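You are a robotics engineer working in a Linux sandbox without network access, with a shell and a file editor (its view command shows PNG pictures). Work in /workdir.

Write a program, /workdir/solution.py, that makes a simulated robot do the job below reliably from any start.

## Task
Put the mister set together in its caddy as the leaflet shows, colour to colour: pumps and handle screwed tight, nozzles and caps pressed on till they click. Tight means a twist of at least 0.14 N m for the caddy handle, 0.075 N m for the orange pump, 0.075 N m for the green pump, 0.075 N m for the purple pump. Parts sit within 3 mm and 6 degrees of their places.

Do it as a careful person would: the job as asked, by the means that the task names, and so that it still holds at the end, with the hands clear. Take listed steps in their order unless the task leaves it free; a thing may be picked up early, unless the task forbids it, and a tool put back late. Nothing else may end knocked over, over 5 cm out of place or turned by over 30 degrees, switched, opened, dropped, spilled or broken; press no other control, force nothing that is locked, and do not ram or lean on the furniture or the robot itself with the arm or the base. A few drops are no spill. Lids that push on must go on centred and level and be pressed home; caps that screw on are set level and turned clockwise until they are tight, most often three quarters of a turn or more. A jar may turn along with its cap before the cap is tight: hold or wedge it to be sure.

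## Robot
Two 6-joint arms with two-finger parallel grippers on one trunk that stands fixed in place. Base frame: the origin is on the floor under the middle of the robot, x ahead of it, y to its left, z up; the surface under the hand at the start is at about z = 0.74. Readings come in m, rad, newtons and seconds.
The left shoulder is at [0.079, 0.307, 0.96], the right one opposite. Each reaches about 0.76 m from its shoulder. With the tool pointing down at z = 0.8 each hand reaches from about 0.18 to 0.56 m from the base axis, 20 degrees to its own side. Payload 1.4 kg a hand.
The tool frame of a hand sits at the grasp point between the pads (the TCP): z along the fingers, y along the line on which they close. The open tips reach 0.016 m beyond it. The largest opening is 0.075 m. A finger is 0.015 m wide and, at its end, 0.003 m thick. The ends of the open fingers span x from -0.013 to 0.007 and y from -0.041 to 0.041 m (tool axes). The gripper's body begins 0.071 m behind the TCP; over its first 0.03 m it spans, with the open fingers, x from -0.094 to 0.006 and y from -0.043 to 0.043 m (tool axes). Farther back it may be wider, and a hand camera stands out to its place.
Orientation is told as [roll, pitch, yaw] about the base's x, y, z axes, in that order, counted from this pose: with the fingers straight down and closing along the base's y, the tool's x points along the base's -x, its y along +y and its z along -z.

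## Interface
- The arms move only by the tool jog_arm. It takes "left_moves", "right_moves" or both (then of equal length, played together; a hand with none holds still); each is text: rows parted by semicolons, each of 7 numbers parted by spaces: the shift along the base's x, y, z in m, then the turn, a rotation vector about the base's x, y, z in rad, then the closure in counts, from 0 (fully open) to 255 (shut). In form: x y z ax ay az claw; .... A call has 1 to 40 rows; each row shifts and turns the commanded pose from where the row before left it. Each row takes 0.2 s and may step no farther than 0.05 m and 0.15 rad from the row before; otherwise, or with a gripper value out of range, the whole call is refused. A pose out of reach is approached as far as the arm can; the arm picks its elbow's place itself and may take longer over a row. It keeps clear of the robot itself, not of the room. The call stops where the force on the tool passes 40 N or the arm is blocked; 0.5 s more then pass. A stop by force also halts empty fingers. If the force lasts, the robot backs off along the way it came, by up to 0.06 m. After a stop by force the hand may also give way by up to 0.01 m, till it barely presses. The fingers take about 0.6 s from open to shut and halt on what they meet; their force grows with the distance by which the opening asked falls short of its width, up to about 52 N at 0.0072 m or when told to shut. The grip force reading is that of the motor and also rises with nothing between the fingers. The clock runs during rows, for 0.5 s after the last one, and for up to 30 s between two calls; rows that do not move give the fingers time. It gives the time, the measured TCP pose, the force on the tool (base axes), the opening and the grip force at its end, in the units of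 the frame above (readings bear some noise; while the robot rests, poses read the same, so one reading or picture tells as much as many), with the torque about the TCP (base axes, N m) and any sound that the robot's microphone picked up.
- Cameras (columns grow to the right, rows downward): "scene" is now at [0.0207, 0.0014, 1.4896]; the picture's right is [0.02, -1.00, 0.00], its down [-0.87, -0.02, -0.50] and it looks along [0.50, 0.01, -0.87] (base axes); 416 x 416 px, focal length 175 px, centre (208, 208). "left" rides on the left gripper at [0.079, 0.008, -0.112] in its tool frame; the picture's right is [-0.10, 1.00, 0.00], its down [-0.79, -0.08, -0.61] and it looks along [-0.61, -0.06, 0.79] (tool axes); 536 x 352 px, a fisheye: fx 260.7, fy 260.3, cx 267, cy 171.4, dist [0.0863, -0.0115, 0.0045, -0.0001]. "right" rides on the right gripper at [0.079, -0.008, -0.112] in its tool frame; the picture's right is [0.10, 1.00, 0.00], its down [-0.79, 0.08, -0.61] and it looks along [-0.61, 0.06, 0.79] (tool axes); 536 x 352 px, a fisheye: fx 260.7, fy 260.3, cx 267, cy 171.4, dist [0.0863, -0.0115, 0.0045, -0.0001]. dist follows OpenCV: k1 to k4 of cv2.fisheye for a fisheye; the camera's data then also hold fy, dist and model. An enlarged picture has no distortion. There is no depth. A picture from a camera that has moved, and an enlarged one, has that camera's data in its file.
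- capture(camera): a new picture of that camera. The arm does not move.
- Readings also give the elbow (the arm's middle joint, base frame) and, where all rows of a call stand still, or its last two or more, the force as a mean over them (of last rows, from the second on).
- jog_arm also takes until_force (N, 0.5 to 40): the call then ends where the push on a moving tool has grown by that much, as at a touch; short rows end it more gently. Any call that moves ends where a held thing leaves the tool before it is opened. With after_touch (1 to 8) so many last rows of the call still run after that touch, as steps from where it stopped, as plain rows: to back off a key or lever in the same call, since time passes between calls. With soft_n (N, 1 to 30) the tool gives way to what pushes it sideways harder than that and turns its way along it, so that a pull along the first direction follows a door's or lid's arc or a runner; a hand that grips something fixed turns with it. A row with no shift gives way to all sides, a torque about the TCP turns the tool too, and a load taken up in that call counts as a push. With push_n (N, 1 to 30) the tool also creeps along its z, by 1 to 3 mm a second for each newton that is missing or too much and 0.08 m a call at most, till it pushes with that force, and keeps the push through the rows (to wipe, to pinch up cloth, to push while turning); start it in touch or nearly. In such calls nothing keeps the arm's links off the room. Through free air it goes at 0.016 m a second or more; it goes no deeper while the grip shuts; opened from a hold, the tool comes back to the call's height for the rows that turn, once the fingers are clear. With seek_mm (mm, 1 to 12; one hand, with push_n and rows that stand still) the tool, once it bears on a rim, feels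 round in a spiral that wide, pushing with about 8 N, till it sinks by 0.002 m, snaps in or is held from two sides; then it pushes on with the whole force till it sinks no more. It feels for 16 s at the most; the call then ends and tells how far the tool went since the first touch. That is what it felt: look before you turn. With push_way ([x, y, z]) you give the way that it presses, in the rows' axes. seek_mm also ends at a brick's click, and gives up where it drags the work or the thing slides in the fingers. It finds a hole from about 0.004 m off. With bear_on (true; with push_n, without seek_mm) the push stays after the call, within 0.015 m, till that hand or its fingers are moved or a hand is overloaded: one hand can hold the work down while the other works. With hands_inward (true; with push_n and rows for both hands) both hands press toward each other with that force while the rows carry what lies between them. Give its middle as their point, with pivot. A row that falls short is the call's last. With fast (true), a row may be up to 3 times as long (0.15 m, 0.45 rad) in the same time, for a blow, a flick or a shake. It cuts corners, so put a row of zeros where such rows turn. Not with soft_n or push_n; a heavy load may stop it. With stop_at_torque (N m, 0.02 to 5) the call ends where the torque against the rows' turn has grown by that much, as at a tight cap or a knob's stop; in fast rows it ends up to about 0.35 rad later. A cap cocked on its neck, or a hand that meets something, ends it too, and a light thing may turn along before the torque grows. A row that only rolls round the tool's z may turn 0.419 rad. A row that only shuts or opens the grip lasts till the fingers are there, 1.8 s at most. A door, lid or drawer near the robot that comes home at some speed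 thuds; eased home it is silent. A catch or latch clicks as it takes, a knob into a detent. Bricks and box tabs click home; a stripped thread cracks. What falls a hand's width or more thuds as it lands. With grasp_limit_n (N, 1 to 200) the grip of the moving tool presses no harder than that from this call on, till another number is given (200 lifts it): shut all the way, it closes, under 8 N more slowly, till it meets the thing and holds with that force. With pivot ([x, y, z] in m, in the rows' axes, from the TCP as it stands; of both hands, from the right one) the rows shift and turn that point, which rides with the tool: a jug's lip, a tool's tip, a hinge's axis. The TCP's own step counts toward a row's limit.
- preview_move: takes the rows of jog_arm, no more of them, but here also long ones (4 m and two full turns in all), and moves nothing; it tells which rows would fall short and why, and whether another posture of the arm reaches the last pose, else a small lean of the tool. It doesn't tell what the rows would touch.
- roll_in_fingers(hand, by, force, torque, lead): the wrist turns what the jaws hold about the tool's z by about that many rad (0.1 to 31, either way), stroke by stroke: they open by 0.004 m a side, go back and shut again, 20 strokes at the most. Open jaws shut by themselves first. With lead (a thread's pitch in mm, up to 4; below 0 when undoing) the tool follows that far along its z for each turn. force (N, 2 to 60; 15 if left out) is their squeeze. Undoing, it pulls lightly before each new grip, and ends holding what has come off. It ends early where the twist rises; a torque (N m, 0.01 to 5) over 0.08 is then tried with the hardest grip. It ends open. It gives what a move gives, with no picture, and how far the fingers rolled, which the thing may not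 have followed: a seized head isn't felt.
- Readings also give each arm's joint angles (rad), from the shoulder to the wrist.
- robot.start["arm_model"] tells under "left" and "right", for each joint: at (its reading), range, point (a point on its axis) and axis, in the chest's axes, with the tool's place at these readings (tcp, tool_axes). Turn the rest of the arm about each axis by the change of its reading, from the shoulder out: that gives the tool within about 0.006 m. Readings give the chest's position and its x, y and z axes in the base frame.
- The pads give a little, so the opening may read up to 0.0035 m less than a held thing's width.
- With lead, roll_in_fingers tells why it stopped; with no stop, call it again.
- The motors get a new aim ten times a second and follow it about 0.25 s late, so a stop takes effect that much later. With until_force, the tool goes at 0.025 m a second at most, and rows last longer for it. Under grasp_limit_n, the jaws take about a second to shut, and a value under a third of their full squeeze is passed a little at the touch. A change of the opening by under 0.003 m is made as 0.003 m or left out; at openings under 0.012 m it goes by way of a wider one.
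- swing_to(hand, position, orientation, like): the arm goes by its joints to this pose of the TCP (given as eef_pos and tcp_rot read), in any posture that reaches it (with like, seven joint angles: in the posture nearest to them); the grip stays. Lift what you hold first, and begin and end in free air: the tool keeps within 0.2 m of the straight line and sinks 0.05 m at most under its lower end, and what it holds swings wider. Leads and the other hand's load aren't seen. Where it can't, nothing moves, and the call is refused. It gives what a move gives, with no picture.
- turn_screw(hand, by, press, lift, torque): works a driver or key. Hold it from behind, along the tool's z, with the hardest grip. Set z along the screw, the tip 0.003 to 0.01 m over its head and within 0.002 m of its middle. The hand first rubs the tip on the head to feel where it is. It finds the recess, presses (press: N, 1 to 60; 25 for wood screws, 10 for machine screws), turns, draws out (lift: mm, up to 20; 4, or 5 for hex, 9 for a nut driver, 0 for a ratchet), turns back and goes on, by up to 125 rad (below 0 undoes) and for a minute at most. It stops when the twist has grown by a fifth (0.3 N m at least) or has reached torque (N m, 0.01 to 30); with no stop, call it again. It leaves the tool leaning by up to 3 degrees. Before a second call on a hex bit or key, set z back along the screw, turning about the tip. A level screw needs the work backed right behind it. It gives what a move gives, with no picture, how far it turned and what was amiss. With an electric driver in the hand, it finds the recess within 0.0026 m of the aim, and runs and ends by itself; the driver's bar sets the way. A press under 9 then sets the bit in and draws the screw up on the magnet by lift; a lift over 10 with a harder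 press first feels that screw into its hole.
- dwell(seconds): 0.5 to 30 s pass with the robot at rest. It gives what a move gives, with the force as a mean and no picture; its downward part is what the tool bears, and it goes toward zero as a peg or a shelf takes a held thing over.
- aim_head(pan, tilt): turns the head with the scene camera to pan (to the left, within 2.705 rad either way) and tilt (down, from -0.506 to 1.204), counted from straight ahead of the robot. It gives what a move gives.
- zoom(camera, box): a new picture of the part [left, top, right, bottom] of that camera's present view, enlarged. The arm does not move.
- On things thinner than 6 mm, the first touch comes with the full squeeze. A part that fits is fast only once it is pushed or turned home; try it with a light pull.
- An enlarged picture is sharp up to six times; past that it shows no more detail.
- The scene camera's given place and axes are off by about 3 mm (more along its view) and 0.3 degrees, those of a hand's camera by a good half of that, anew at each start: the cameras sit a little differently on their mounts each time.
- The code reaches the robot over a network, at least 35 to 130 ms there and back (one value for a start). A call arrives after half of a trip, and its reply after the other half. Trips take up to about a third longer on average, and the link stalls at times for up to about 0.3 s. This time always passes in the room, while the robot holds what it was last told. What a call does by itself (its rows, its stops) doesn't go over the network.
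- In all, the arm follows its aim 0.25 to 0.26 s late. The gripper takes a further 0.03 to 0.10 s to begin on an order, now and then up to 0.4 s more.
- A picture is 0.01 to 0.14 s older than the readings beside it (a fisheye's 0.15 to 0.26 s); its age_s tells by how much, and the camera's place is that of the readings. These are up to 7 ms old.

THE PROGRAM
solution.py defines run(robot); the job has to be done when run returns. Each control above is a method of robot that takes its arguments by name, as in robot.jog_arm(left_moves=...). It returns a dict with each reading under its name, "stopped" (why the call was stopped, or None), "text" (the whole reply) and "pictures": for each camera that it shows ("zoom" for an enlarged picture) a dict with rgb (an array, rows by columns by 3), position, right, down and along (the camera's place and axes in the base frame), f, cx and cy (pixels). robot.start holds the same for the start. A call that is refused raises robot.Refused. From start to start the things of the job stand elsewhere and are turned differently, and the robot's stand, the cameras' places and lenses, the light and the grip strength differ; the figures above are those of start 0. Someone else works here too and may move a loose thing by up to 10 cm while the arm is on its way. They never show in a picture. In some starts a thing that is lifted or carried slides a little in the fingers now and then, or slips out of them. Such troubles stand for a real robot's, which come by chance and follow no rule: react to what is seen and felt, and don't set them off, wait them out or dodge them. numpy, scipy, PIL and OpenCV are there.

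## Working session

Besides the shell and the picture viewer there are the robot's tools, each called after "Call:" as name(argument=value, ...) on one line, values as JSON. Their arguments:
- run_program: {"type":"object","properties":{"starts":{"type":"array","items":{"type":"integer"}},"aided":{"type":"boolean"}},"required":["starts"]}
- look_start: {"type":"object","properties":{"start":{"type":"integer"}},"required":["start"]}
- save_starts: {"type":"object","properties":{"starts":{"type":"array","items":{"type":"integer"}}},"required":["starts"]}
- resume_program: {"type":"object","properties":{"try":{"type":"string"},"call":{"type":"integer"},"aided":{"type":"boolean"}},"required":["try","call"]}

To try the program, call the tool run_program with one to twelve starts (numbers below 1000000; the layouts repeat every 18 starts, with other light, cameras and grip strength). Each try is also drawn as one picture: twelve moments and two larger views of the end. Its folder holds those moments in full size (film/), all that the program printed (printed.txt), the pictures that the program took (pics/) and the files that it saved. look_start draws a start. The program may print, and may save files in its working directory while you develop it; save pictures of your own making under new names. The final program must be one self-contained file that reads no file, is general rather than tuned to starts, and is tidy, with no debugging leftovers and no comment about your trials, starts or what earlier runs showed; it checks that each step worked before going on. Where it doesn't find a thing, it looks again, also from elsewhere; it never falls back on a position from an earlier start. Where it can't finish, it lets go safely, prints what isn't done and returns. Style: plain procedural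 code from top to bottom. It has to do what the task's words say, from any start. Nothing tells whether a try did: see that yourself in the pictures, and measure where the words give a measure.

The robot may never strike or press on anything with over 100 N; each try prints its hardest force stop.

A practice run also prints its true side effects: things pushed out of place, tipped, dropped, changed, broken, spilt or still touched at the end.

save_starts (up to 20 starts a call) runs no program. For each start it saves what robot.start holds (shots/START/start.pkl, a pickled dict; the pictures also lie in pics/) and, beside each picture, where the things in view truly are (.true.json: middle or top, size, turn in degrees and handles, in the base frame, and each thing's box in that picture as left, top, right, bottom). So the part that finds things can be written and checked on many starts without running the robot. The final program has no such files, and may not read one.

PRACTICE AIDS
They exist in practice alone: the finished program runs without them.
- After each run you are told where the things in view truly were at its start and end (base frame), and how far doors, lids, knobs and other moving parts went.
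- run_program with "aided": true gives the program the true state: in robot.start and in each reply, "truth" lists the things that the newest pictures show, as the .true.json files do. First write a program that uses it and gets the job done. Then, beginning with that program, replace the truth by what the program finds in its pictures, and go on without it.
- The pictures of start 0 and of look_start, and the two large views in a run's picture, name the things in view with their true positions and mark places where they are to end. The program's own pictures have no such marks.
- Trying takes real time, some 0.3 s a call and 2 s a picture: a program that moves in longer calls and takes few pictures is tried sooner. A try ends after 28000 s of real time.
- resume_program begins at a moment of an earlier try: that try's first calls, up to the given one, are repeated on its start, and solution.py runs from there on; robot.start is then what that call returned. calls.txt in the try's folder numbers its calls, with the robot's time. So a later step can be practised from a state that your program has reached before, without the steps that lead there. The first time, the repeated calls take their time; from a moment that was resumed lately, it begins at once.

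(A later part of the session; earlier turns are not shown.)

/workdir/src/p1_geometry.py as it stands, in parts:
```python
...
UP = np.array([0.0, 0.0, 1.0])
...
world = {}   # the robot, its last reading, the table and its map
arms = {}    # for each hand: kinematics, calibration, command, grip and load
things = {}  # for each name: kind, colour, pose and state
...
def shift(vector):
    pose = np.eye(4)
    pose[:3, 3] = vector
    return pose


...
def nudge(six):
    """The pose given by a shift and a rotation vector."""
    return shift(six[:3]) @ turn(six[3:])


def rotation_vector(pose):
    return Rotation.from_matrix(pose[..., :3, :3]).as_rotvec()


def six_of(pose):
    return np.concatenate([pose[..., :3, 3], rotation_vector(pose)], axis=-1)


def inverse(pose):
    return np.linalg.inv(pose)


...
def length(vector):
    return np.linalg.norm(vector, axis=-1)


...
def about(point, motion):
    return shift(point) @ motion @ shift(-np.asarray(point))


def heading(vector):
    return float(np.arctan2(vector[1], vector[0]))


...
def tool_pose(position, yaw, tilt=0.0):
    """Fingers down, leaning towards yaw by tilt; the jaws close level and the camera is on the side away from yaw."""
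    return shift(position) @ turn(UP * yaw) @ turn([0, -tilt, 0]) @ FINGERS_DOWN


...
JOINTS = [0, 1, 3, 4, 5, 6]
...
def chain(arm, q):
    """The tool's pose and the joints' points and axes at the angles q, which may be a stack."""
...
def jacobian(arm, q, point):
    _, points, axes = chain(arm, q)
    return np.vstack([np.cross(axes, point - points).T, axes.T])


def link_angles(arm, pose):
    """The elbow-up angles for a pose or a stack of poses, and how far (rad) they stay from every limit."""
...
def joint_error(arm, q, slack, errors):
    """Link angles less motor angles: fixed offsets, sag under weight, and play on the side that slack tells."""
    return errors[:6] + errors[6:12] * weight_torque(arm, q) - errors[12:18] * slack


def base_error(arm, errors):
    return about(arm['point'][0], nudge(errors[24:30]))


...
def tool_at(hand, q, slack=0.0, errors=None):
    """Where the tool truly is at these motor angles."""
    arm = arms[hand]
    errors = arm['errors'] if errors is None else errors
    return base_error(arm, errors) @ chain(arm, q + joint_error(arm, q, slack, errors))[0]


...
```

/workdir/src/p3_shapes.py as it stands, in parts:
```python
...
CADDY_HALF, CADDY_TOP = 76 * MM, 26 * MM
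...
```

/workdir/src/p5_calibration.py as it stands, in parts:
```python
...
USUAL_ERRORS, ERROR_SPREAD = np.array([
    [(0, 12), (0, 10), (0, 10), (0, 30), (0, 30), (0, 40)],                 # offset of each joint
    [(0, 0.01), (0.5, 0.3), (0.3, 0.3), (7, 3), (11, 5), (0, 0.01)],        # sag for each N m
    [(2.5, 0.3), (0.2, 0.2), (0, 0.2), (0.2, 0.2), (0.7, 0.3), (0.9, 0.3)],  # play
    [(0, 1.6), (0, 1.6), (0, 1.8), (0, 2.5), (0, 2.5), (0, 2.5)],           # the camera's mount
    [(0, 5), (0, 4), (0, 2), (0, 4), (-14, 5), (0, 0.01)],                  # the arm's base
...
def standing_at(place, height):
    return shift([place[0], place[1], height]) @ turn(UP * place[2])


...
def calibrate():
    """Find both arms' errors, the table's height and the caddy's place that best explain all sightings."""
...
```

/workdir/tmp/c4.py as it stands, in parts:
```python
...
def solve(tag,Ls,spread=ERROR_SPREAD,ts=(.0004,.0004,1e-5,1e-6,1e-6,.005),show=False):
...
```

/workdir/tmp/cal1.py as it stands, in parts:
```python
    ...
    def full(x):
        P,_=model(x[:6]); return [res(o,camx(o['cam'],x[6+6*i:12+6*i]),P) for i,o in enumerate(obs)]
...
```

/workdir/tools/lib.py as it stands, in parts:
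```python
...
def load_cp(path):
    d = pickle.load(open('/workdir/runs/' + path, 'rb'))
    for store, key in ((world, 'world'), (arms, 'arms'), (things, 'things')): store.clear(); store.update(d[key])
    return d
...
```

Call:
run_program(starts=[44,43,42], aided=true)

```text
start 44: the program ran to its end; ended at 451 s after 287 calls; force stops 0; side effects: none; picture: runs/040_start44/film.png
truly, at the start (base frame, m): bamboo caddy middle [0.525, 0.025, 0.76], turned -90.0 degrees; orange bottle middle [0.492, 0.398, 0.782], turned -18.0 degrees; green bottle middle [0.497, 0.251, 0.782], turned 122.0 degrees; purple bottle middle [0.385, 0.134, 0.782], turned 77.0 degrees; refill funnel middle [0.645, -0.251, 0.813], turned -172.0 degrees; caddy handle middle [0.431, 0.342, 0.812], turned -158.0 degrees; orange pump middle [0.442, -0.11, 0.753], turned -124.0 degrees; orange nozzle middle [0.402, -0.004, 0.747], turned -23.0 degrees; orange cap middle [0.368, 0.25, 0.754], turned -169.0 degrees; green pump middle [0.648, -0.014, 0.753], turned -147.0 degrees; green nozzle middle [0.406, -0.124, 0.747], turned 127.0 degrees; green cap middle [0.456, 0.174, 0.754], turned 70.0 degrees; purple pump middle [0.577, -0.133, 0.753], turned 77.0 degrees; purple nozzle middle [0.366, 0.021, 0.747], turned -107.0 degrees; purple cap middle [0.377, 0.321, 0.754], turned -8.0 degrees; pump holder middle [0.641, -0.225, 0.775], turned -82.0 degrees
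truly, at the end (base frame, m): bamboo caddy middle [0.525, 0.025, 0.76], turned -90.0 degrees; orange bottle middle [0.492, 0.398, 0.782], turned -18.0 degrees; purple bottle middle [0.385, 0.134, 0.782], turned 77.0 degrees; refill funnel middle [0.645, -0.251, 0.813], turned -172.0 degrees; caddy handle middle [0.431, 0.342, 0.812], turned -158.0 degrees; orange pump middle [0.442, -0.11, 0.753], turned -124.0 degrees; orange nozzle middle [0.402, -0.004, 0.747], turned -23.0 degrees; orange cap middle [0.368, 0.25, 0.754], turned -169.0 degrees; green pump middle [0.648, -0.014, 0.753], turned -147.0 degrees; green nozzle middle [0.406, -0.124, 0.747], turned 127.0 degrees; green cap middle [0.456, 0.174, 0.754], turned 70.0 degrees; purple pump middle [0.577, -0.133, 0.753], turned 77.0 degrees; purple nozzle middle [0.366, 0.021, 0.747], turned -107.0 degrees; purple cap middle [0.377, 0.321, 0.754], turned -8.0 degrees
truly, parts that move: pink mailer right front ear turns from 90 (shut) to 0 (open) degrees: -0 at the start, -0 to -0 on the way, -0 at the end

start 43: the program ran to its end; ended at 552 s after 285 calls; force stops 0; side effects: none; picture: runs/040_start43/film.png
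truly, at the start (base frame, m): bamboo caddy middle [0.538, 0.056, 0.76], turned 10.0 degrees; orange bottle middle [0.369, 0.199, 0.782], turned 41.0 degrees; green bottle middle [0.357, 0.322, 0.782], turned -158.0 degrees; purple bottle middle [0.565, 0.208, 0.782], turned -130.0 degrees; refill funnel middle [0.551, -0.204, 0.813], turned 180.0 degrees; caddy handle middle [0.575, 0.426, 0.812], turned 175.0 degrees; orange pump middle [0.644, -0.141, 0.753], turned -58.0 degrees; orange nozzle middle [0.429, -0.284, 0.747], turned 121.0 degrees; orange cap middle [0.475, 0.487, 0.754], turned -143.0 degrees; green pump middle [0.44, -0.242, 0.752], turned -39.0 degrees; green nozzle middle [0.461, -0.159, 0.747], turned -68.0 degrees; green cap middle [0.383, 0.043, 0.754], turned -8.0 degrees; purple pump middle [0.383, -0.224, 0.753], turned 89.0 degrees; purple nozzle middle [0.38, -0.096, 0.747], turned 100.0 degrees; purple cap middle [0.553, 0.369, 0.754], turned -132.0 degrees; soap box middle [0.465, 0.585, 0.748], turned -84.0 degrees
truly, at the end (base frame, m): bamboo caddy middle [0.616, 0.053, 0.76], turned 20.0 degrees; orange bottle middle [0.369, 0.199, 0.782], turned 41.0 degrees; green bottle middle [0.357, 0.322, 0.782], turned -158.0 degrees; purple bottle middle [0.565, 0.208, 0.782], turned -130.0 degrees; refill funnel middle [0.551, -0.204, 0.813], turned 180.0 degrees; caddy handle middle [0.575, 0.426, 0.812], turned 175.0 degrees; orange pump middle [0.644, -0.141, 0.753], turned -58.0 degrees; orange nozzle middle [0.429, -0.284, 0.747], turned 121.0 degrees; orange cap middle [0.475, 0.487, 0.754], turned -143.0 degrees; green pump middle [0.44, -0.242, 0.752], turned -39.0 degrees; green nozzle middle [0.461, -0.159, 0.747],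 turned -68.0 degrees; green cap middle [0.383, 0.043, 0.754], turned -8.0 degrees; purple pump middle [0.383, -0.224, 0.753], turned 89.0 degrees; purple nozzle middle [0.38, -0.096, 0.747], turned 100.0 degrees; purple cap middle [0.553, 0.369, 0.754], turned -132.0 degrees

start 42: the program ran to its end; ended at 435 s after 285 calls; force stops 0; side effects: none; picture: runs/040_start42/film.png
truly, at the start (base frame, m): bamboo caddy middle [0.497, -0.07, 0.76], turned -87.0 degrees; orange bottle middle [0.638, 0.021, 0.782], turned -166.0 degrees; green bottle middle [0.535, 0.078, 0.782], turned 159.0 degrees; purple bottle middle [0.65, 0.264, 0.782], turned -139.0 degrees; refill funnel middle [0.603, -0.309, 0.813], turned 176.0 degrees; caddy handle middle [0.561, 0.307, 0.812], turned 169.0 degrees; orange pump middle [0.451, -0.255, 0.753], turned 67.0 degrees; orange nozzle middle [0.38, -0.33, 0.747], turned 32.0 degrees; orange cap middle [0.358, 0.2, 0.754], turned 65.0 degrees; green pump middle [0.484, -0.407, 0.753], turned 20.0 degrees; green nozzle middle [0.37, -0.075, 0.747], turned -168.0 degrees; green cap middle [0.377, 0.131, 0.754], turned -118.0 degrees; purple pump middle [0.401, -0.203, 0.753], turned -47.0 degrees; purple nozzle middle [0.465, -0.437, 0.747], turned -18.0 degrees; purple cap middle [0.377, 0.072, 0.754], turned -50.0 degrees; soap box middle [0.465, 0.435, 0.748], turned -84.0 degrees
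truly, at the end (base frame, m): bamboo caddy middle [0.497, -0.07, 0.76], turned -87.0 degrees; orange bottle middle [0.638, 0.021, 0.782], turned -166.0 degrees; green bottle middle [0.535, 0.078, 0.782], turned 159.0 degrees; purple bottle middle [0.65, 0.264, 0.782], turned -139.0 degrees; refill funnel middle [0.603, -0.309, 0.813], turned 176.0 degrees; caddy handle middle [0.561, 0.307, 0.812], turned 169.0 degrees; orange pump middle [0.451, -0.255, 0.753], turned 67.0 degrees; orange nozzle middle [0.38, -0.33, 0.747], turned 32.0 degrees; orange cap middle [0.358, 0.2, 0.754], turned 65.0 degrees; green pump middle [0.484, -0.407, 0.753], turned 20.0 degrees; green nozzle middle [0.37, -0.075, 0.747], turned -168.0 degrees; green cap middle [0.377, 0.131, 0.754], turned -118.0 degrees; purple pump middle [0.401, -0.203, 0.753], turned -47.0 degrees; purple nozzle middle [0.465, -0.437, 0.747], turned -18.0 degrees; purple cap middle [0.377, 0.072, 0.754], turned -50.0 degrees; pink mailer right front ear middle [0.369, 0.635, 0.741], turned to -0.0 degrees (shut 90.0, open 0.0)
truly, parts that move: pink mailer right front ear turns from 90 (shut) to 0 (open) degrees: -0 at the start, -0 to -0 on the way, -0 at the end
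```

```bash
cd /workdir && grep "fit v.* caddy" runs/040_start43/dev.txt | awk '{printf "%s%s:%s ", $4,$5,$7}' | head -c 300; echo; cat > tmp/a14.py <<'E'
import sys; sys.path.insert(0,'/workdir/tools')
from lib import *
r=int(sys.argv[1]); d=load_cp('040_start%d/cp_end.pkl'%r); S=world['sightings']; print(len(S))
world['sightings']=[s for s in S if s['q'][2]>1.15]; calibrate(); C=things['caddy']['pose']; print(C[:3,3]*1000)
for h in sys.argv[2:]:
    a=arms[h]; print(h,a['errors'][:6]*1000,a['errors'][24:]*1000)
    for s in sorted([s for s in S if s['hand']==h],key=lambda s:s['q'][2]):
        T=tool_at(h,s['q'],s['slack']); T2=C@shift(UP*CADDY_TOP)@inverse(s['seen'])@inverse(a['mount']@nudge(a['errors'][18:24])); R=chain(a,s['q'])[0]
        print(s['q'],'res',((T2-T)[:3,3]*1000).round(1),(rotation_vector(T2@inverse(T))*1000).round(0),'tcp',R[:3,3].round(2), 'raw dq',((np.array(s['raw'][h+'_joint angles'])[JOINTS]-s['q'])*1000).round(0)[1:4])
E
OMP_NUM_THREADS=1 python3 tmp/a14.py 44 left
```

```text
v2l:0.43 v2l:0.31 v2l:1.00 v3l:0.99 v4l:1.00 v5l:1.00 v6l:1.00 v7l:1.00 v8l:0.99 v9l:1.00 v10l:1.00 v11l:1.00 v12l:1.00 v13l:0.21 v13l:0.16 v13l:0.33 v13l:0.21 v13l:0.27 v13l:0.21 v13l:0.18 v13l:0.27 v13l:0.21 v13l:0.27 v13l:0.19 v13l:0.20 v13l:0.26 v13l:0.32 v13l:0.18 v13l:0.23 v13l:0.23 v13l:0.24 
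68
[520.21  31.61 740.53]
left [-19.09  11.85  10.74  77.66 -13.87 -12.83] [ 10.09   2.89   0.38   7.87 -16.88   0.  ]
[ 0.82  1.28  0.49  1.32  2.06 -1.14] res [-13.9  -5.   -2.4] [-3.  8. -7.] tcp [ 0.5  -0.    0.84] raw dq [ 1. -0. -0.]
[ 0.26  1.07  0.52  1.42  1.08 -1.36] res [-17.1  -7.2  -4.4] [-2. 12. -7.] tcp [0.55 0.13 0.9 ] raw dq [-1. -0.  0.]
[0.56 1.13 0.58 1.23 1.77 0.77] res [-15.7  -6.6  -2.6] [-1. 13. -8.] tcp [0.51 0.02 0.85] raw dq [-0. -0. -0.]
[ 0.47  1.12  0.59  1.21  1.35 -0.76] res [-15.5  -4.   -3.2] [ 2. 13. -2.] tcp [0.53 0.05 0.85] raw dq [ 0. -1. -0.]
[0.91 1.1  0.62 1.46 2.29 2.  ] res [ 1.4 -0.9  0.7] [-1. -5.  0.] tcp [ 0.44 -0.06  0.88] raw dq [-0.  0.  0.]
[0.25 0.9  0.64 1.43 1.2  1.22] res [-12.2  -5.4  -4.4] [-3.  8. -7.] tcp [0.51 0.08 0.98] raw dq [-0.  1.  1.]
[ 0.06  1.01  0.68  1.42  0.88 -0.71] res [-12.9  -6.   -3.5] [-0.  9. -7.] tcp [0.52 0.19 0.91] raw dq [ 0. -1. -0.]
[0.67 0.85 0.69 1.42 1.8  0.88] res [-5.9 -2.3 -1.2] [ 0.  5. -1.] tcp [0.44 0.01 0.96] raw dq [-0.  0.  1.]
[0.41 0.77 0.81 1.35 1.43 1.03] res [-7.2 -1.8 -1.5] [ 2.  6. -2.] tcp [0.47 0.06 0.97] raw dq [-1. -1. -1.]
[ 0.77  0.98  0.83  1.19  1.92 -1.24] res [-1.  -0.5  0.3] [-1. -3. -1.] tcp [0.49 0.01 0.89] raw dq [ 0. -0.  1.]
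[0.19 1.03 0.84 1.12 1.01 0.75] res [-11.1  -4.5  -2.2] [ 1. 12. -7.] tcp [0.53 0.09 0.88] raw dq [ 0. -1. -0.]
[ 0.54  0.71  0.91  1.27  1.59 -1.48] res [-2.4 -0.2  0.1] [-0.  1. -0.] tcp [0.51 0.08 0.97] raw dq [ 1. -1. -1.]
[0.8  0.86 0.95 1.21 2.1  1.81] res [ 0.8 -0.3  1.1] [ 1. -3.  1.] tcp [ 0.45 -0.03  0.9 ] raw dq [0. 0. 0.]
[ 0.04  0.86  0.98  1.26  0.84 -1.12] res [-8.2 -3.7 -1.5] [ 1.  9. -5.] tcp [0.52 0.2  0.9 ] raw dq [ 0. -1. -0.]
[0.33 0.96 0.99 1.   1.35 1.32] res [-6.5 -2.9 -0.8] [ 2.  6. -3.] tcp [0.53 0.06 0.85] raw dq [-0. -0. -1.]
[0.58 0.76 1.01 1.11 1.69 0.41] res [-0.9 -2.1  0.5] [ 2. -2. -6.] tcp [0.46 0.04 0.92] raw dq [-0.  0.  1.]
[ 0.36  0.74  1.06  1.11  1.25 -1.65] res [-3.5 -1.3  0.6] [ 2.  0. -1.] tcp [0.53 0.11 0.92] raw dq [-1.  1. -0.]
[ 0.63  0.87  1.11  0.92  1.61 -1.39] res [-0.2 -0.4  1.1] [ 1. -1. -2.] tcp [0.51 0.03 0.85] raw dq [-0. -1.  0.]
[0.49 0.85 1.14 0.9  1.69 1.47] res [ 0.8 -0.6  1.8] [ 1. -1.  0.] tcp [0.51 0.03 0.85] raw dq [-1. -1.  1.]
[ 0.82  0.65  1.15  1.11  2.01 -0.5 ] res [-0.2 -0.7 -0.2] [ 1. -6.  1.] tcp [0.43 0.03 0.95] raw dq [-1. -0.  0.]
[0.23 0.8  1.24 0.83 1.13 0.86] res [-1.4  0.1  0.4] [ 2.  1. -0.] tcp [0.51 0.09 0.88] raw dq [-0. -1.  0.]
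[ 0.23  0.58  1.26  1.03  1.14 -0.98] res [-0.1 -0.4  0.3] [ 2. -1.  1.] tcp [0.5  0.16 0.94] raw dq [ 0. -1. -1.]
[-0.02  0.67  1.43  0.9   0.75 -0.66] res [ 0.3 -0.6  0.7] [2. 2. 1.] tcp [0.48 0.2  0.89] raw dq [ 1. -1.  0.]
[0.19 0.42 1.59 0.79 1.1  1.17] res [ 0.5 -0.2 -0.4] [ 0.  0. -1.] tcp [0.46 0.11 0.95] raw dq [-0. -0. -0.]
[0.94 0.47 1.59 0.8  2.21 1.96] res [ 0.2  0.1 -0.4] [ 2. -1. -0.] tcp [ 0.39 -0.04  0.91] raw dq [1. 0. 0.]
[ 0.27  0.57  1.68  0.49  0.99 -1.76] res [-0.   0.3  0.3] [ 1. -0.  1.] tcp [0.52 0.11 0.86] raw dq [ 1. -0.  0.]
[ 0.72  0.31  1.69  0.69  1.83 -1.32] res [-0.4  0.2 -0.6] [-2. -3.  0.] tcp [0.44 0.08 0.96] raw dq [-1. -1.  1.]
[0.46 0.24 1.78 0.63 1.5  1.46] res [ 0.2 -0.1 -0.1] [ 2. -1. -1.] tcp [0.43 0.06 0.95] raw dq [ 1. -1. -0.]
[ 0.66  0.57  1.81  0.08  1.85 -0.04] res [-0.  -0.3 -0.1] [ 1. -0. -0.] tcp [0.47 0.04 0.84] raw dq [ 0. -0.  0.]
[ 0.06  0.3   2.02  0.35  0.87 -1.58] res [-0.2  0.1  0.3] [1. 2. 2.] tcp [0.48 0.2  0.89] raw dq [ 1. -1. -1.]
[0.98 0.29 2.04 0.35 2.27 1.6 ] res [ 0.1  0.1 -0.2] [ 0. -1. -1.] tcp [ 0.35 -0.01  0.88] raw dq [ 1.  1. -1.]
[ 0.51  0.37  2.05 -0.01  1.5  -0.44] res [0.1 0.9 0.6] [ 1. -1.  1.] tcp [0.46 0.08 0.86] raw dq [ 1. -1. -0.]
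[0.74 0.08 2.18 0.21 1.9  0.02] res [ 0.  -0.1 -0.7] [-2. -1.  0.] tcp [0.37 0.08 0.9 ] raw dq [ 1. -0. -1.]
[ 0.67 -0.02  2.45 -0.09  1.79 -0.49] res [-0.7  0.3 -0.5] [-3. -1.  1.] tcp [0.38 0.12 0.89] raw dq [ 2. -1. -1.]
```

```bash
cd /workdir && cat > tmp/a15.py <<'E'
import sys; sys.path.insert(0,'/workdir/tools')
from lib import *
r=int(sys.argv[1]); d=load_cp('040_start%d/cp_end.pkl'%r); S0=world['sightings']; 
tr={44:(.525,.025),42:(.497,-.07),43:(.538,.056)}[r]
world['sightings']=[s for s in S0 if s['q'][2]>1.25]; calibrate(); C=things['caddy']['pose'].copy(); C[:3,3]=[*tr,.74]
for h in sys.argv[2:]:
    a=arms[h]; S=[s for s in S0 if s['hand']==h]; n=len(S)
    q=np.array([s['q'] for s in S]); sl=np.array([s['slack'] for s in S]); seen=np.array([s['seen'] for s in S]); W=np.array([s['weight'] for s in S])
    free=q[:,2]<1.25
    def model(x):
        e=USUAL_ERRORS+x[:30]*ERROR_SPREAD*np.r_[np.ones(24),np.full(6,4)]; e[29]=x[29]*.02; s=np.ones(n); s[free]=x[30:]
        T=np.array([about(a['point'][0],nudge(e[24:30]*si))@chain(a,qi+joint_error(a,qi,li,e))[0] for qi,li,si in zip(q,sl,s)])
        return e,s,six_of(inverse(C@shift(UP*CADDY_TOP))@T@a['mount']@nudge(e[18:24])@seen)
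    f=lambda x: np.r_[x[:30],(x[30:]-1)*.5,np.einsum('nij,nj->ni',W,model(x)[2]).ravel()]
    x=least_squares(f,np.r_[np.zeros(30),np.ones(free.sum())]).x; e,s,g=model(x)
    print(h,e.reshape(5,6)*1000)
    for k in np.argsort(s)[:22]:
        R=chain(a,q[k])[0]; T=about(a['point'][0],nudge(e[24:30]))@R; err=np.r_[(T-R)[:3,3],e[27:30]]
        dq=np.linalg.solve(jacobian(a,q[k],R[:3,3]),err); dq2=link_angles(a,about(a['point'][0],nudge(e[24:30]*s[k]))@R)
        print(q[k],'s %.2f'%s[k],'dq',dq.round(2),'exact s*dq',(dq2[0]-q[k]).round(3),'res %.1f'%(length(g[k,:3])*1000), (err[:3]*1000).round(0))
E
OMP_NUM_THREADS=1 python3 tmp/a15.py 44 left
```

```text
left [[  4.31  14.6   10.64  77.59 -15.05  -3.6 ]
 [ -0.     0.35   0.54   6.18  16.61  -0.  ]
 [  2.5    0.41   0.02   0.28   0.43   0.91]
 [ -1.53  -2.06  -1.45  -2.18   1.12   1.43]
 [ 17.04  -1.59  -0.72  11.46 -21.57  16.76]]
[ 0.26  1.07  0.52  1.42  1.08 -1.36] s 0.21 dq [-0.02  0.2  -0.41  0.2   0.02 -0.  ] exact s*dq [-0.    0.05 -0.11  0.05  0.   -0.  ] res 1.0 [20.  7.  8.]
[0.56 1.13 0.58 1.23 1.77 0.77] s 0.32 dq [-0.03  0.15 -0.32  0.15  0.02 -0.01] exact s*dq [-0.01  0.06 -0.12  0.06  0.01 -0.01] res 0.5 [23.  7.  6.]
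[ 0.47  1.12  0.59  1.21  1.35 -0.76] s 0.34 dq [-0.02  0.15 -0.33  0.16  0.02 -0.01] exact s*dq [-0.01  0.07 -0.14  0.07  0.01 -0.  ] res 1.8 [22.  7.  7.]
[ 0.06  1.01  0.68  1.42  0.88 -0.71] s 0.34 dq [-0.01  0.12 -0.26  0.12  0.01  0.01] exact s*dq [-0.    0.05 -0.1   0.05  0.    0.  ] res 1.2 [19.  6.  8.]
[0.25 0.9  0.64 1.43 1.2  1.22] s 0.38 dq [-0.02  0.13 -0.28  0.13  0.02 -0.  ] exact s*dq [-0.01  0.06 -0.12  0.06  0.01 -0.  ] res 2.0 [19.  5.  7.]
[ 0.82  1.28  0.49  1.32  2.06 -1.14] s 0.42 dq [-0.04  0.17 -0.35  0.17  0.02 -0.02] exact s*dq [-0.01  0.12 -0.25  0.12  0.01 -0.01] res 0.8 [24.  7.  5.]
[0.19 1.03 0.84 1.12 1.01 0.75] s 0.45 dq [-0.02  0.09 -0.2   0.1   0.02 -0.  ] exact s*dq [-0.01  0.04 -0.1   0.05  0.01 -0.  ] res 0.1 [21.  7.  7.]
[ 0.04  0.86  0.98  1.26  0.84 -1.12] s 0.57 dq [-0.01  0.07 -0.16  0.06  0.01  0.01] exact s*dq [-0.01  0.04 -0.1   0.04  0.01  0.  ] res 0.5 [19.  6.  8.]
[0.41 0.77 0.81 1.35 1.43 1.03] s 0.63 dq [-0.02  0.09 -0.18  0.08  0.02 -0.01] exact s*dq [-0.01  0.06 -0.13  0.06  0.01 -0.  ] res 1.0 [20.  5.  5.]
[0.33 0.96 0.99 1.   1.35 1.32] s 0.68 dq [-0.02  0.07 -0.16  0.08  0.02 -0.01] exact s*dq [-0.01  0.05 -0.12  0.06  0.01 -0.01] res 0.2 [22.  7.  7.]
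[0.67 0.85 0.69 1.42 1.8  0.88] s 0.69 dq [-0.03  0.1  -0.2   0.09  0.02 -0.01] exact s*dq [-0.02  0.09 -0.17  0.08  0.01 -0.01] res 0.6 [21.  4.  4.]
[ 0.36  0.74  1.06  1.11  1.25 -1.65] s 0.85 dq [-0.02  0.07 -0.14  0.06  0.02 -0.01] exact s*dq [-0.02  0.06 -0.13  0.06  0.01 -0.01] res 0.6 [20.  6.  7.]
[ 0.54  0.71  0.91  1.27  1.59 -1.48] s 0.89 dq [-0.02  0.08 -0.15  0.06  0.02 -0.01] exact s*dq [-0.02  0.07 -0.15  0.06  0.02 -0.01] res 0.6 [19.  5.  7.]
[0.23 0.8  1.24 0.83 1.13 0.86] s 0.90 dq [-0.02  0.05 -0.13  0.06  0.02 -0.01] exact s*dq [-0.02  0.05 -0.12  0.05  0.01 -0.01] res 0.6 [21.  6.  7.]
[0.58 0.76 1.01 1.11 1.69 0.41] s 0.94 dq [-0.03  0.07 -0.13  0.05  0.02 -0.01] exact s*dq [-0.02  0.07 -0.14  0.06  0.02 -0.01] res 1.2 [21.  5.  5.]
[ 0.77  0.98  0.83  1.19  1.92 -1.24] s 0.99 dq [-0.03  0.08 -0.15  0.06  0.02 -0.02] exact s*dq [-0.03  0.09 -0.19  0.08  0.02 -0.02] res 0.2 [22.  6.  5.]
[ 0.06  0.3   2.02  0.35  0.87 -1.58] s 1.00 dq [-0.01  0.03 -0.07  0.02  0.01 -0.  ] exact s*dq [-0.01  0.04 -0.07  0.02  0.01 -0.  ] res 0.2 [19.  6.  7.]
[0.19 0.42 1.59 0.79 1.1  1.17] s 1.00 dq [-0.01  0.04 -0.09  0.03  0.02 -0.  ] exact s*dq [-0.01  0.04 -0.09  0.03  0.01 -0.  ] res 1.0 [19.  5.  6.]
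[ 0.27  0.57  1.68  0.49  0.99 -1.76] s 1.00 dq [-0.02  0.04 -0.09  0.04  0.01 -0.01] exact s*dq [-0.02  0.04 -0.1   0.04  0.01 -0.01] res 0.2 [21.  7.  7.]
[0.94 0.47 1.59 0.8  2.21 1.96] s 1.00 dq [-0.04  0.03 -0.05 -0.01  0.02 -0.04] exact s*dq [-0.04  0.04 -0.05 -0.01  0.02 -0.04] res 0.8 [23.  4.  3.]
[0.98 0.29 2.04 0.35 2.27 1.6 ] s 1.00 dq [-0.05  0.03 -0.04 -0.03  0.01 -0.05] exact s*dq [-0.05  0.03 -0.04 -0.03  0.01 -0.05] res 0.3 [23.  4.  2.]
[-0.02  0.67  1.43  0.9   0.75 -0.66] s 1.00 dq [-0.01  0.04 -0.1   0.03  0.01  0.01] exact s*dq [-0.01  0.04 -0.11  0.04  0.01  0.01] res 0.6 [19.  6.  7.]
```

```bash
cd /workdir && cat > tmp/a16.py <<'E'
import sys; sys.path.insert(0,'/workdir/tools')
from lib import *
def run(r,h,kind,show=False):
    d=load_cp('040_start%d/cp_end.pkl'%r); S0=world['sightings']
    tr={44:(.525,.025),42:(.497,-.07),43:(.538,.056)}[r]
    a=arms[h]; S=[s for s in S0 if s['hand']==h]
    q=np.array([s['q'] for s in S]); sl=np.array([s['slack'] for s in S]); seen=np.array([s['seen'] for s in S]); W=np.array([s['weight'] for s in S])
    yaw=heading(things['caddy']['pose'][:,0]); yaw={44:np.radians(90),42:np.radians(93),43:np.radians(190)}[r]
    def model(x):
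        e=USUAL_ERRORS+x[:30]*ERROR_SPREAD*np.r_[np.ones(24),np.full(6,4)]; e[29]=x[29]*.02
        L=.1+.05*x[30]; lam=abs(.02+.02*x[31]); C=standing_at([tr[0],tr[1],yaw+.005*x[32]],.74)
        ql=q+joint_error(a,q,sl,e)
        at=ql if 'L' in kind else q
        R,P,A=chain(a,at); tcp=R[:,:3,3]
        J=np.concatenate([np.cross(A,tcp[:,None]-P),A],-1).transpose(0,2,1)
        tw=np.c_[e[24:27]+np.cross(e[27:30],tcp-a['point'][0]),np.tile(e[27:30],(len(q),1))]
        if 'd' in kind: dq=np.linalg.solve(J.transpose(0,2,1)@J+lam**2*np.eye(6),J.transpose(0,2,1)@tw[...,None])[...,0]
        else: dq=np.linalg.solve(J,tw[...,None])[...,0]
        tot=dq+(ql-q) if 't' in kind else dq
        size=np.abs(tot).max(1) if 'm' in kind else length(tot)
        s=np.minimum(1,L/size)[:,None] if 's' not in kind else (np.tanh(size/L)*L/size)[:,None]
        if 'o' in kind: T=base_error(a,e)@chain(a,ql)[0]
        else: T=chain(a,q+tot*s if 't' in kind else ql+dq*s)[0]
        return e,L,lam,six_of(inverse(C@shift(UP*CADDY_TOP))@T@a['mount']@nudge(e[18:24])@seen),s
    f=lambda x: np.r_[x,np.einsum('nij,nj->ni',W,model(x)[3]).ravel()]
    x0=np.zeros(33); x0[24]=.5*(h=='left' and r!=42); o=least_squares(f,x0,max_nfev=40); e,L,lam,g,s=model(o.x)
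    print(r,h,kind,'cost %.0f'%o.cost,'L %.3f lam %.3f'%(L,lam),'rms %.2f max %.1f'%(np.sqrt((g[:,:3]**2).sum(1).mean())*1000,length(g[:,:3]).max()*1000),(e[:6]*1000).round(0),(e[24:]*1000).round(0),flush=True)
    if show:
        for k in np.argsort(q[:,2]): print(q[k],'s %.2f'%s[k,0],(g[k]*1000).round(1))
if __name__=='__main__':
    for kind in ('o','m','n','mL','md','mt','ms','mdL'):
        run(44,'left',kind)
    for r,h in ((44,'right'),(42,'left'),(42,'right'),(43,'left')):
        for kind in ('o','m','md'): run(r,h,kind)
E
OMP_NUM_THREADS=1 python3 tmp/a16.py
```

```text
44 left o cost 6540 L 0.100 lam 0.020 rms 5.55 max 10.6 [  4.  62. -51. 108.  -3.  -1.] [ 12.  12.  -1.  -3. -12. -10.]
44 left m cost 181 L 0.141 lam 0.020 rms 0.91 max 2.2 [  9.  15.  11.  76. -12. -10.] [ 22.   4.  -1.   7. -23.   8.]
44 left n cost 190 L 0.173 lam 0.020 rms 0.93 max 2.2 [  9.  15.  13.  75. -12.  -9.] [ 23.   5.  -1.   7. -23.   7.]
44 left mL cost 206 L 0.141 lam 0.020 rms 0.96 max 2.1 [  9.  15.  10.  77. -14. -10.] [ 22.   4.  -2.   5. -23.   7.]
44 left md cost 181 L 0.141 lam 0.003 rms 0.91 max 2.2 [ 10.  14.  12.  76. -12.  -9.] [ 22.   4.  -1.   7. -23.   8.]
44 left mt cost 7616 L 0.136 lam 0.020 rms 5.98 max 12.3 [ -2.  12. -18. 107.  -4. -16.] [ 10.  -0. -13.  -7. -27.   6.]
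44 left ms cost 603 L 0.171 lam 0.020 rms 1.63 max 2.7 [ 20.  25.   2.  82. -15.  -8.] [ 26.   7.  -6.   3. -39.  19.]
44 left mdL cost 206 L 0.142 lam 0.006 rms 0.95 max 2.1 [ 10.  15.  11.  77. -14. -10.] [ 23.   4.  -2.   5. -24.   7.]
44 right o cost 89 L 0.100 lam 0.020 rms 0.76 max 2.0 [ -1.   3.  -6. -42.  -8.   6.] [-11.  -0.  -2.   1. -12.  -3.]
44 right m cost 58 L 0.159 lam 0.020 rms 0.58 max 1.2 [  5.   7.  -4. -44.  -9.   6.] [-11.   1.  -1.   1. -15. -11.]
44 right md cost 56 L 0.162 lam 0.011 rms 0.56 max 1.2 [  6.  10.  -6. -43.  -8.   6.] [-11.   0.  -1.   2. -16. -11.]
42 left o cost 55 L 0.100 lam 0.020 rms 0.59 max 1.2 [  4.   6.   0. -19.  26. -12.] [ -0.   1.  -1.  -1. -17. -11.]
42 left m cost 57 L 0.100 lam 0.020 rms 0.60 max 1.2 [  4.   4.   1. -19.  26. -12.] [ -0.   1.  -1.  -1. -16. -11.]
42 left md cost 55 L 0.100 lam 0.014 rms 0.59 max 1.1 [  3.   7.  -1. -19.  26. -12.] [ -1.   1.  -1.  -1. -17. -11.]
42 right o cost 426 L 0.100 lam 0.020 rms 1.55 max 5.4 [ -2.   1.   6. -62.   0.  19.] [-14.   2.  -1.   6. -22.  -5.]
42 right m cost 64 L 0.155 lam 0.020 rms 0.52 max 1.5 [ 19.  13.   4. -65.  -0.  19.] [-13.   0.   2.   3. -22. -24.]
42 right md cost 64 L 0.155 lam 0.004 rms 0.52 max 1.5 [ 20.  14.   4. -65.  -0.  19.] [-14.   0.   2.   3. -22. -24.]
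43 left o cost 895 L 0.100 lam 0.020 rms 3.45 max 6.1 [ -0.  -6. -58.  96.  19.  -8.] [  8.  -3. -15.  -2. -11.   0.]
43 left m cost 18 L 0.146 lam 0.020 rms 0.48 max 0.9 [ 22.  15.   6.  49.  15. -10.] [ 14.  -3.  -3.  -2. -27.  22.]
43 left md cost 18 L 0.145 lam 0.004 rms 0.47 max 0.9 [ 23.  15.   6.  49.  15. -10.] [ 14.  -3.  -3.  -2. -27.  23.]
```

```bash
cd /workdir && cat > tmp/a17.py <<'E'
import sys; sys.path.insert(0,'/workdir/tools')
from lib import *
def run(r,h,kind,show=False):
    d=load_cp('040_start%d/cp_end.pkl'%r); S0=world['sightings']
    tr={44:(.525,.025),42:(.497,-.07),43:(.538,.056)}[r]
    a=arms[h]; S=[s for s in S0 if s['hand']==h]
    q=np.array([s['q'] for s in S]); sl=np.array([s['slack'] for s in S]); seen=np.array([s['seen'] for s in S]); W=np.array([s['weight'] for s in S])
    yaw={44:np.radians(90),42:np.radians(93),43:np.radians(190)}[r]
    def model(x):
        e=USUAL_ERRORS+x[:30]*ERROR_SPREAD*np.r_[np.ones(24),np.full(6,4)]; e[29]=x[29]*.02; e[28]+=.014*('w' in kind)
        L=.15+.01*x[30]; C=standing_at([tr[0]+x[33]*5e-4,tr[1]+x[34]*5e-4,yaw+.005*x[32]],.74)
        ql=q+joint_error(a,q,sl,e)
        def step(at,share=1):
            R,P,A=chain(a,at); tcp=R[:,:3,3]
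            J=np.concatenate([np.cross(A,tcp[:,None]-P),A],-1).transpose(0,2,1)
            tw=np.c_[e[24:27]+np.cross(e[27:30],tcp-a['point'][0])*('c' in kind),np.tile(e[27:30],(len(q),1))*('r' in kind)]
            if 'p' in kind: return (np.linalg.pinv(J[:,:3])@tw[:,:3,None])[...,0]
            return np.linalg.solve(J,tw[...,None])[...,0]
        dq=step(q)
        if 'i' in kind:
            dq=step(q+dq*np.minimum(1,L/np.abs(dq).max(1))[:,None]*(.5 if 'h' in kind else 1))
        s=np.minimum(1,L/np.abs(dq).max(1))[:,None]
        qt=ql+dq*s
        if 'g' in kind: qt=q+dq*s; qt=qt+joint_error(a,qt,sl,e)
        T=chain(a,qt)[0]
        if 'b' in kind: T=about(a['point'][0],nudge(x[35:41]*[.003,.003,.003,.005,.01,.005]))@T
        return e,L,six_of(inverse(C@shift(UP*CADDY_TOP))@T@a['mount']@nudge(e[18:24])@seen),s
    f=lambda x: np.r_[x,np.einsum('nij,nj->ni',W,model(x)[2]).ravel()]
    x0=np.zeros(41); x0[24]=.5*(h=='left' and r!=42); o=least_squares(f,x0,max_nfev=40); e,L,g,s=model(o.x)
    print(r,h[0],kind,'cost %.0f'%o.cost,'L %.3f'%L,'rms %.2f max %.1f'%(np.sqrt((g[:,:3]**2).sum(1).mean())*1000,length(g[:,:3]).max()*1000),(e[:6]*1000).round(0),(e[6:12]*1000).round(1),(e[24:]*1000).round(0),(o.x[35:]*[3,3,3,5,10,5]).round(0) if 'b' in kind else '',flush=True)
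    if show:
        for k in np.argsort(q[:,2]): print(q[k],'s %.2f'%s[k,0],(g[k]*1000).round(1))
if __name__=='__main__':
    for kind in ('cr','r','b','pb','crb','rb','crih','cri','crg','crihb','crgih'):
        run(44,'left',kind)
    for kind in ('cr','b','crb','crih','cri'): run(42,'right',kind)
E
OMP_NUM_THREADS=1 python3 tmp/a17.py
```

```text
44 l cr cost 180 L 0.143 rms 0.91 max 2.2 [ 10.  13.  12.  77. -12. -10.] [-0.   0.5  0.8  8.  15.5  0. ] [ 22.   4.  -1.   7. -23.   8.] 
44 l r cost 341 L 0.161 rms 1.31 max 2.0 [  7.   8.  17.  73. -14. -15.] [ 0.   0.3  1.3  8.8 21.6  0. ] [ 27.   7.   6.   5. -19.   4.] 
44 l b cost 325 L 0.209 rms 1.15 max 2.1 [  8.  10.  21.  68. -12.  -8.] [-0.   0.4  1.   5.9  5.   0. ] [ 29.   8.   6.  -0. -14.   0.] [ -3.  -1.  -5.  11. -17.  -1.]
44 l pb cost 6501 L 0.150 rms 5.59 max 10.1 [  2.  55. -51. 117.  -3.  -4.] [ -0.   -0.5  -1.4  14.7 -22.   -0. ] [  2.   1.   4.  -0. -14.   0.] [ 8.  5. -6. -4. -6. -0.]
44 l crb cost 173 L 0.141 rms 0.89 max 2.1 [  9.   8.  14.  77. -12. -10.] [-0.   0.5  0.8  6.8 11.6 -0. ] [ 22.   4.  -2.   3. -22.  10.] [ 0. -0.  0.  7.  2. -2.]
44 l rb cost 272 L 0.182 rms 1.15 max 2.1 [  7.   7.  19.  72. -14.  -9.] [-0.   0.4  1.2  6.9 14.   0. ] [ 28.   7.   6.   3. -11.   3.] [ -1.  -1.  -3.   8. -10.  -1.]
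44 l crih cost 188 L 0.141 rms 0.96 max 2.3 [  7.  13.  10.  79. -10. -11.] [ 0.   0.5  0.7  7.5 13.1  0. ] [ 21.   5.  -1.   7. -21.   6.] 
44 l cri cost 233 L 0.131 rms 1.08 max 2.4 [  4.  14.   7.  81.  -9. -11.] [-0.   0.4  0.6  7.2 10.7  0. ] [ 19.   6.  -1.   7. -20.   5.] 
44 l crg cost 180 L 0.143 rms 0.91 max 2.2 [ 10.  13.  11.  77. -12. -10.] [-0.   0.5  0.8  8.2 15.9 -0. ] [ 22.   4.  -1.   7. -23.   8.] 
44 l crihb cost 182 L 0.137 rms 0.95 max 2.2 [  7.  11.  10.  78. -11. -10.] [-0.   0.4  0.7  6.9 11.   0. ] [ 21.   5.  -2.   3. -20.   8.] [ 0.  0.  1.  6.  2. -1.]
44 l crgih cost 188 L 0.141 rms 0.96 max 2.2 [  7.  13.   9.  79. -10. -11.] [-0.   0.5  0.7  7.5 13.5 -0. ] [ 21.   5.  -1.   7. -22.   6.] 
42 r cr cost 63 L 0.152 rms 0.52 max 1.5 [ 19.  13.   4. -65.  -0.  19.] [-0.   0.5  0.4  5.2 17.1 -0. ] [-13.   0.   2.   3. -22. -23.] 
42 r b cost 270 L 0.132 rms 1.24 max 3.6 [ -0.  11.   0. -64.   0.  19.] [-0.   0.6  0.2  6.6 10.1  0. ] [-10.  -6.  10.   0. -14.   0.] [ -3.   4.  -8.   2. -16.  -0.]
42 r crb cost 61 L 0.145 rms 0.52 max 1.5 [ 13.  12.   3. -64.  -0.  18.] [ 0.   0.5  0.4  5.1 14.9 -0. ] [-13.   0.   2.   3. -20. -23.] [-2.  2. -1. -1.  1.  2.]
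42 r crih cost 77 L 0.149 rms 0.58 max 1.6 [ 22.  17.  -1. -62.   1.  18.] [-0.   0.6  0.2  7.7 18.9 -0. ] [-14.  -1.   1.   6. -23. -25.] 
42 r cri cost 111 L 0.130 rms 0.70 max 1.7 [ 23.  17.  -4. -60.   2.  17.] [-0.   0.7  0.2  9.1 19.1 -0. ] [-13.  -1.   2.   6. -22. -25.] /workdir/tmp/a17.py:22: RuntimeWarning: divide by zero encountered in divide
  s=np.minimum(1,L/np.abs(dq).max(1))[:,None]
```

```bash
cd /workdir && cat > tmp/a18.py <<'E'
import sys; sys.path.insert(0,'/workdir/tools')
from lib import *
def true_tool(a,q,sl,e):
    R,P,A=chain(a,q); tcp=R[:,:3,3]
    J=np.concatenate([np.cross(A,tcp[:,None]-P),A],-1).transpose(0,2,1)
    tw=np.c_[e[24:27]+np.cross(e[27:30],tcp-a['point'][0]),np.tile(e[27:30],(len(q),1))]
    dq=np.linalg.solve(J,tw[...,None])[...,0]
    return chain(a,q+joint_error(a,q,sl,e)+dq*np.minimum(1,.148/np.abs(dq).max(1))[:,None])[0]
G=np.array(list(itertools.product((.25,.32,.39,.46),(-.25,-.12,0,.12),(.78,.9,1.02))))
E=[]
for r,h in ((44,'left'),(44,'right'),(42,'left'),(42,'right'),(43,'left')):
    d=load_cp('040_start%d/cp_end.pkl'%r); S0=world['sightings']
    tr={44:(.525,.025),42:(.497,-.07),43:(.538,.056)}[r]
    a=arms[h]; S=[s for s in S0 if s['hand']==h]
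    q=np.array([s['q'] for s in S]); sl=np.array([s['slack'] for s in S]); seen=np.array([s['seen'] for s in S]); W=np.array([s['weight'] for s in S])
    yaw={44:np.radians(90),42:np.radians(93),43:np.radians(190)}[r]
    def model(x):
        e=USUAL_ERRORS+x[:30]*ERROR_SPREAD*np.r_[np.ones(24),np.full(6,4)]; e[29]=x[29]*.02
        C=standing_at([tr[0],tr[1],yaw+.005*x[30]],.74)
        return e,six_of(inverse(C@shift(UP*CADDY_TOP))@true_tool(a,q,sl,e)@a['mount']@nudge(e[18:24])@seen)
    x0=np.zeros(31); x0[24]=.5*(h=='left' and r!=42); e=model(least_squares(lambda x: np.r_[x,np.einsum('nij,nj->ni',W,model(x)[1]).ravel()],x0,max_nfev=40).x)[0]
    sg=1 if h=='left' else -1
    P=np.array([tool_pose([x,sg*(.3+y),z],0) for x,y,z in G]); qq=link_angles(a,P)[0]
    err=(true_tool(a,qq,0,e)-P)[:,:3,3]*[1,sg,1]; E.append(err)
    print(r,h,'start',(true_tool(a,a['at'][None],0,e)[0]-a['tool'])[:3,3]*1000,'mean',err.mean(0)*1000,(e[:6]*1000).round(0),(e[24:]*1000).round(0))
E=np.sqrt((np.array(E)**2).mean(0))*1000
for k in np.argsort(length(E))[:8]: print(G[k],E[k])
E
OMP_NUM_THREADS=1 python3 tmp/a18.py
```

```text
44 left start [ 2.78 16.38 -3.  ] mean [-4.95  5.98 -2.05] [ 10.  12.  14.  75. -12. -10.] [ 23.   5.  -1.   8. -23.   7.]
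44 right start [-1.47  5.54 -0.85] mean [-1.32 -1.73 -3.13] [  5.   5.  -3. -43.  -9.   6.] [-10.   0.  -1.   1. -15. -10.]
42 left start [ 2.16  2.87 -0.56] mean [ 0.58  1.52 -3.14] [  4.   4.   1. -19.  26. -12.] [ -0.   1.  -1.  -1. -16. -11.]
42 right start [-0.48  0.91 -0.77] mean [-1.7  -2.23 -3.64] [ 19.  11.   5. -65.  -0.  19.] [-13.   0.   2.   3. -21. -23.]
43 left start [-0.93 -7.24 -1.18] mean [-3.23  1.97 -2.89] [ 22.  15.   7.  49.  15. -10.] [ 14.  -3.  -3.  -2. -26.  23.]
[0.39 0.   1.02] [1.22 0.82 0.77]
[0.32 0.   1.02] [1.16 1.15 0.71]
[0.39 0.   0.9 ] [1.49 1.16 0.8 ]
[0.25 0.   1.02] [1.14 1.59 0.8 ]
[0.32 0.   0.9 ] [1.5  1.44 0.76]
[0.25 0.   0.9 ] [1.48 1.82 0.81]
[0.46 0.   0.78] [2.   1.4  1.04]
[0.39 0.   0.78] [1.87 1.56 1.21]
```

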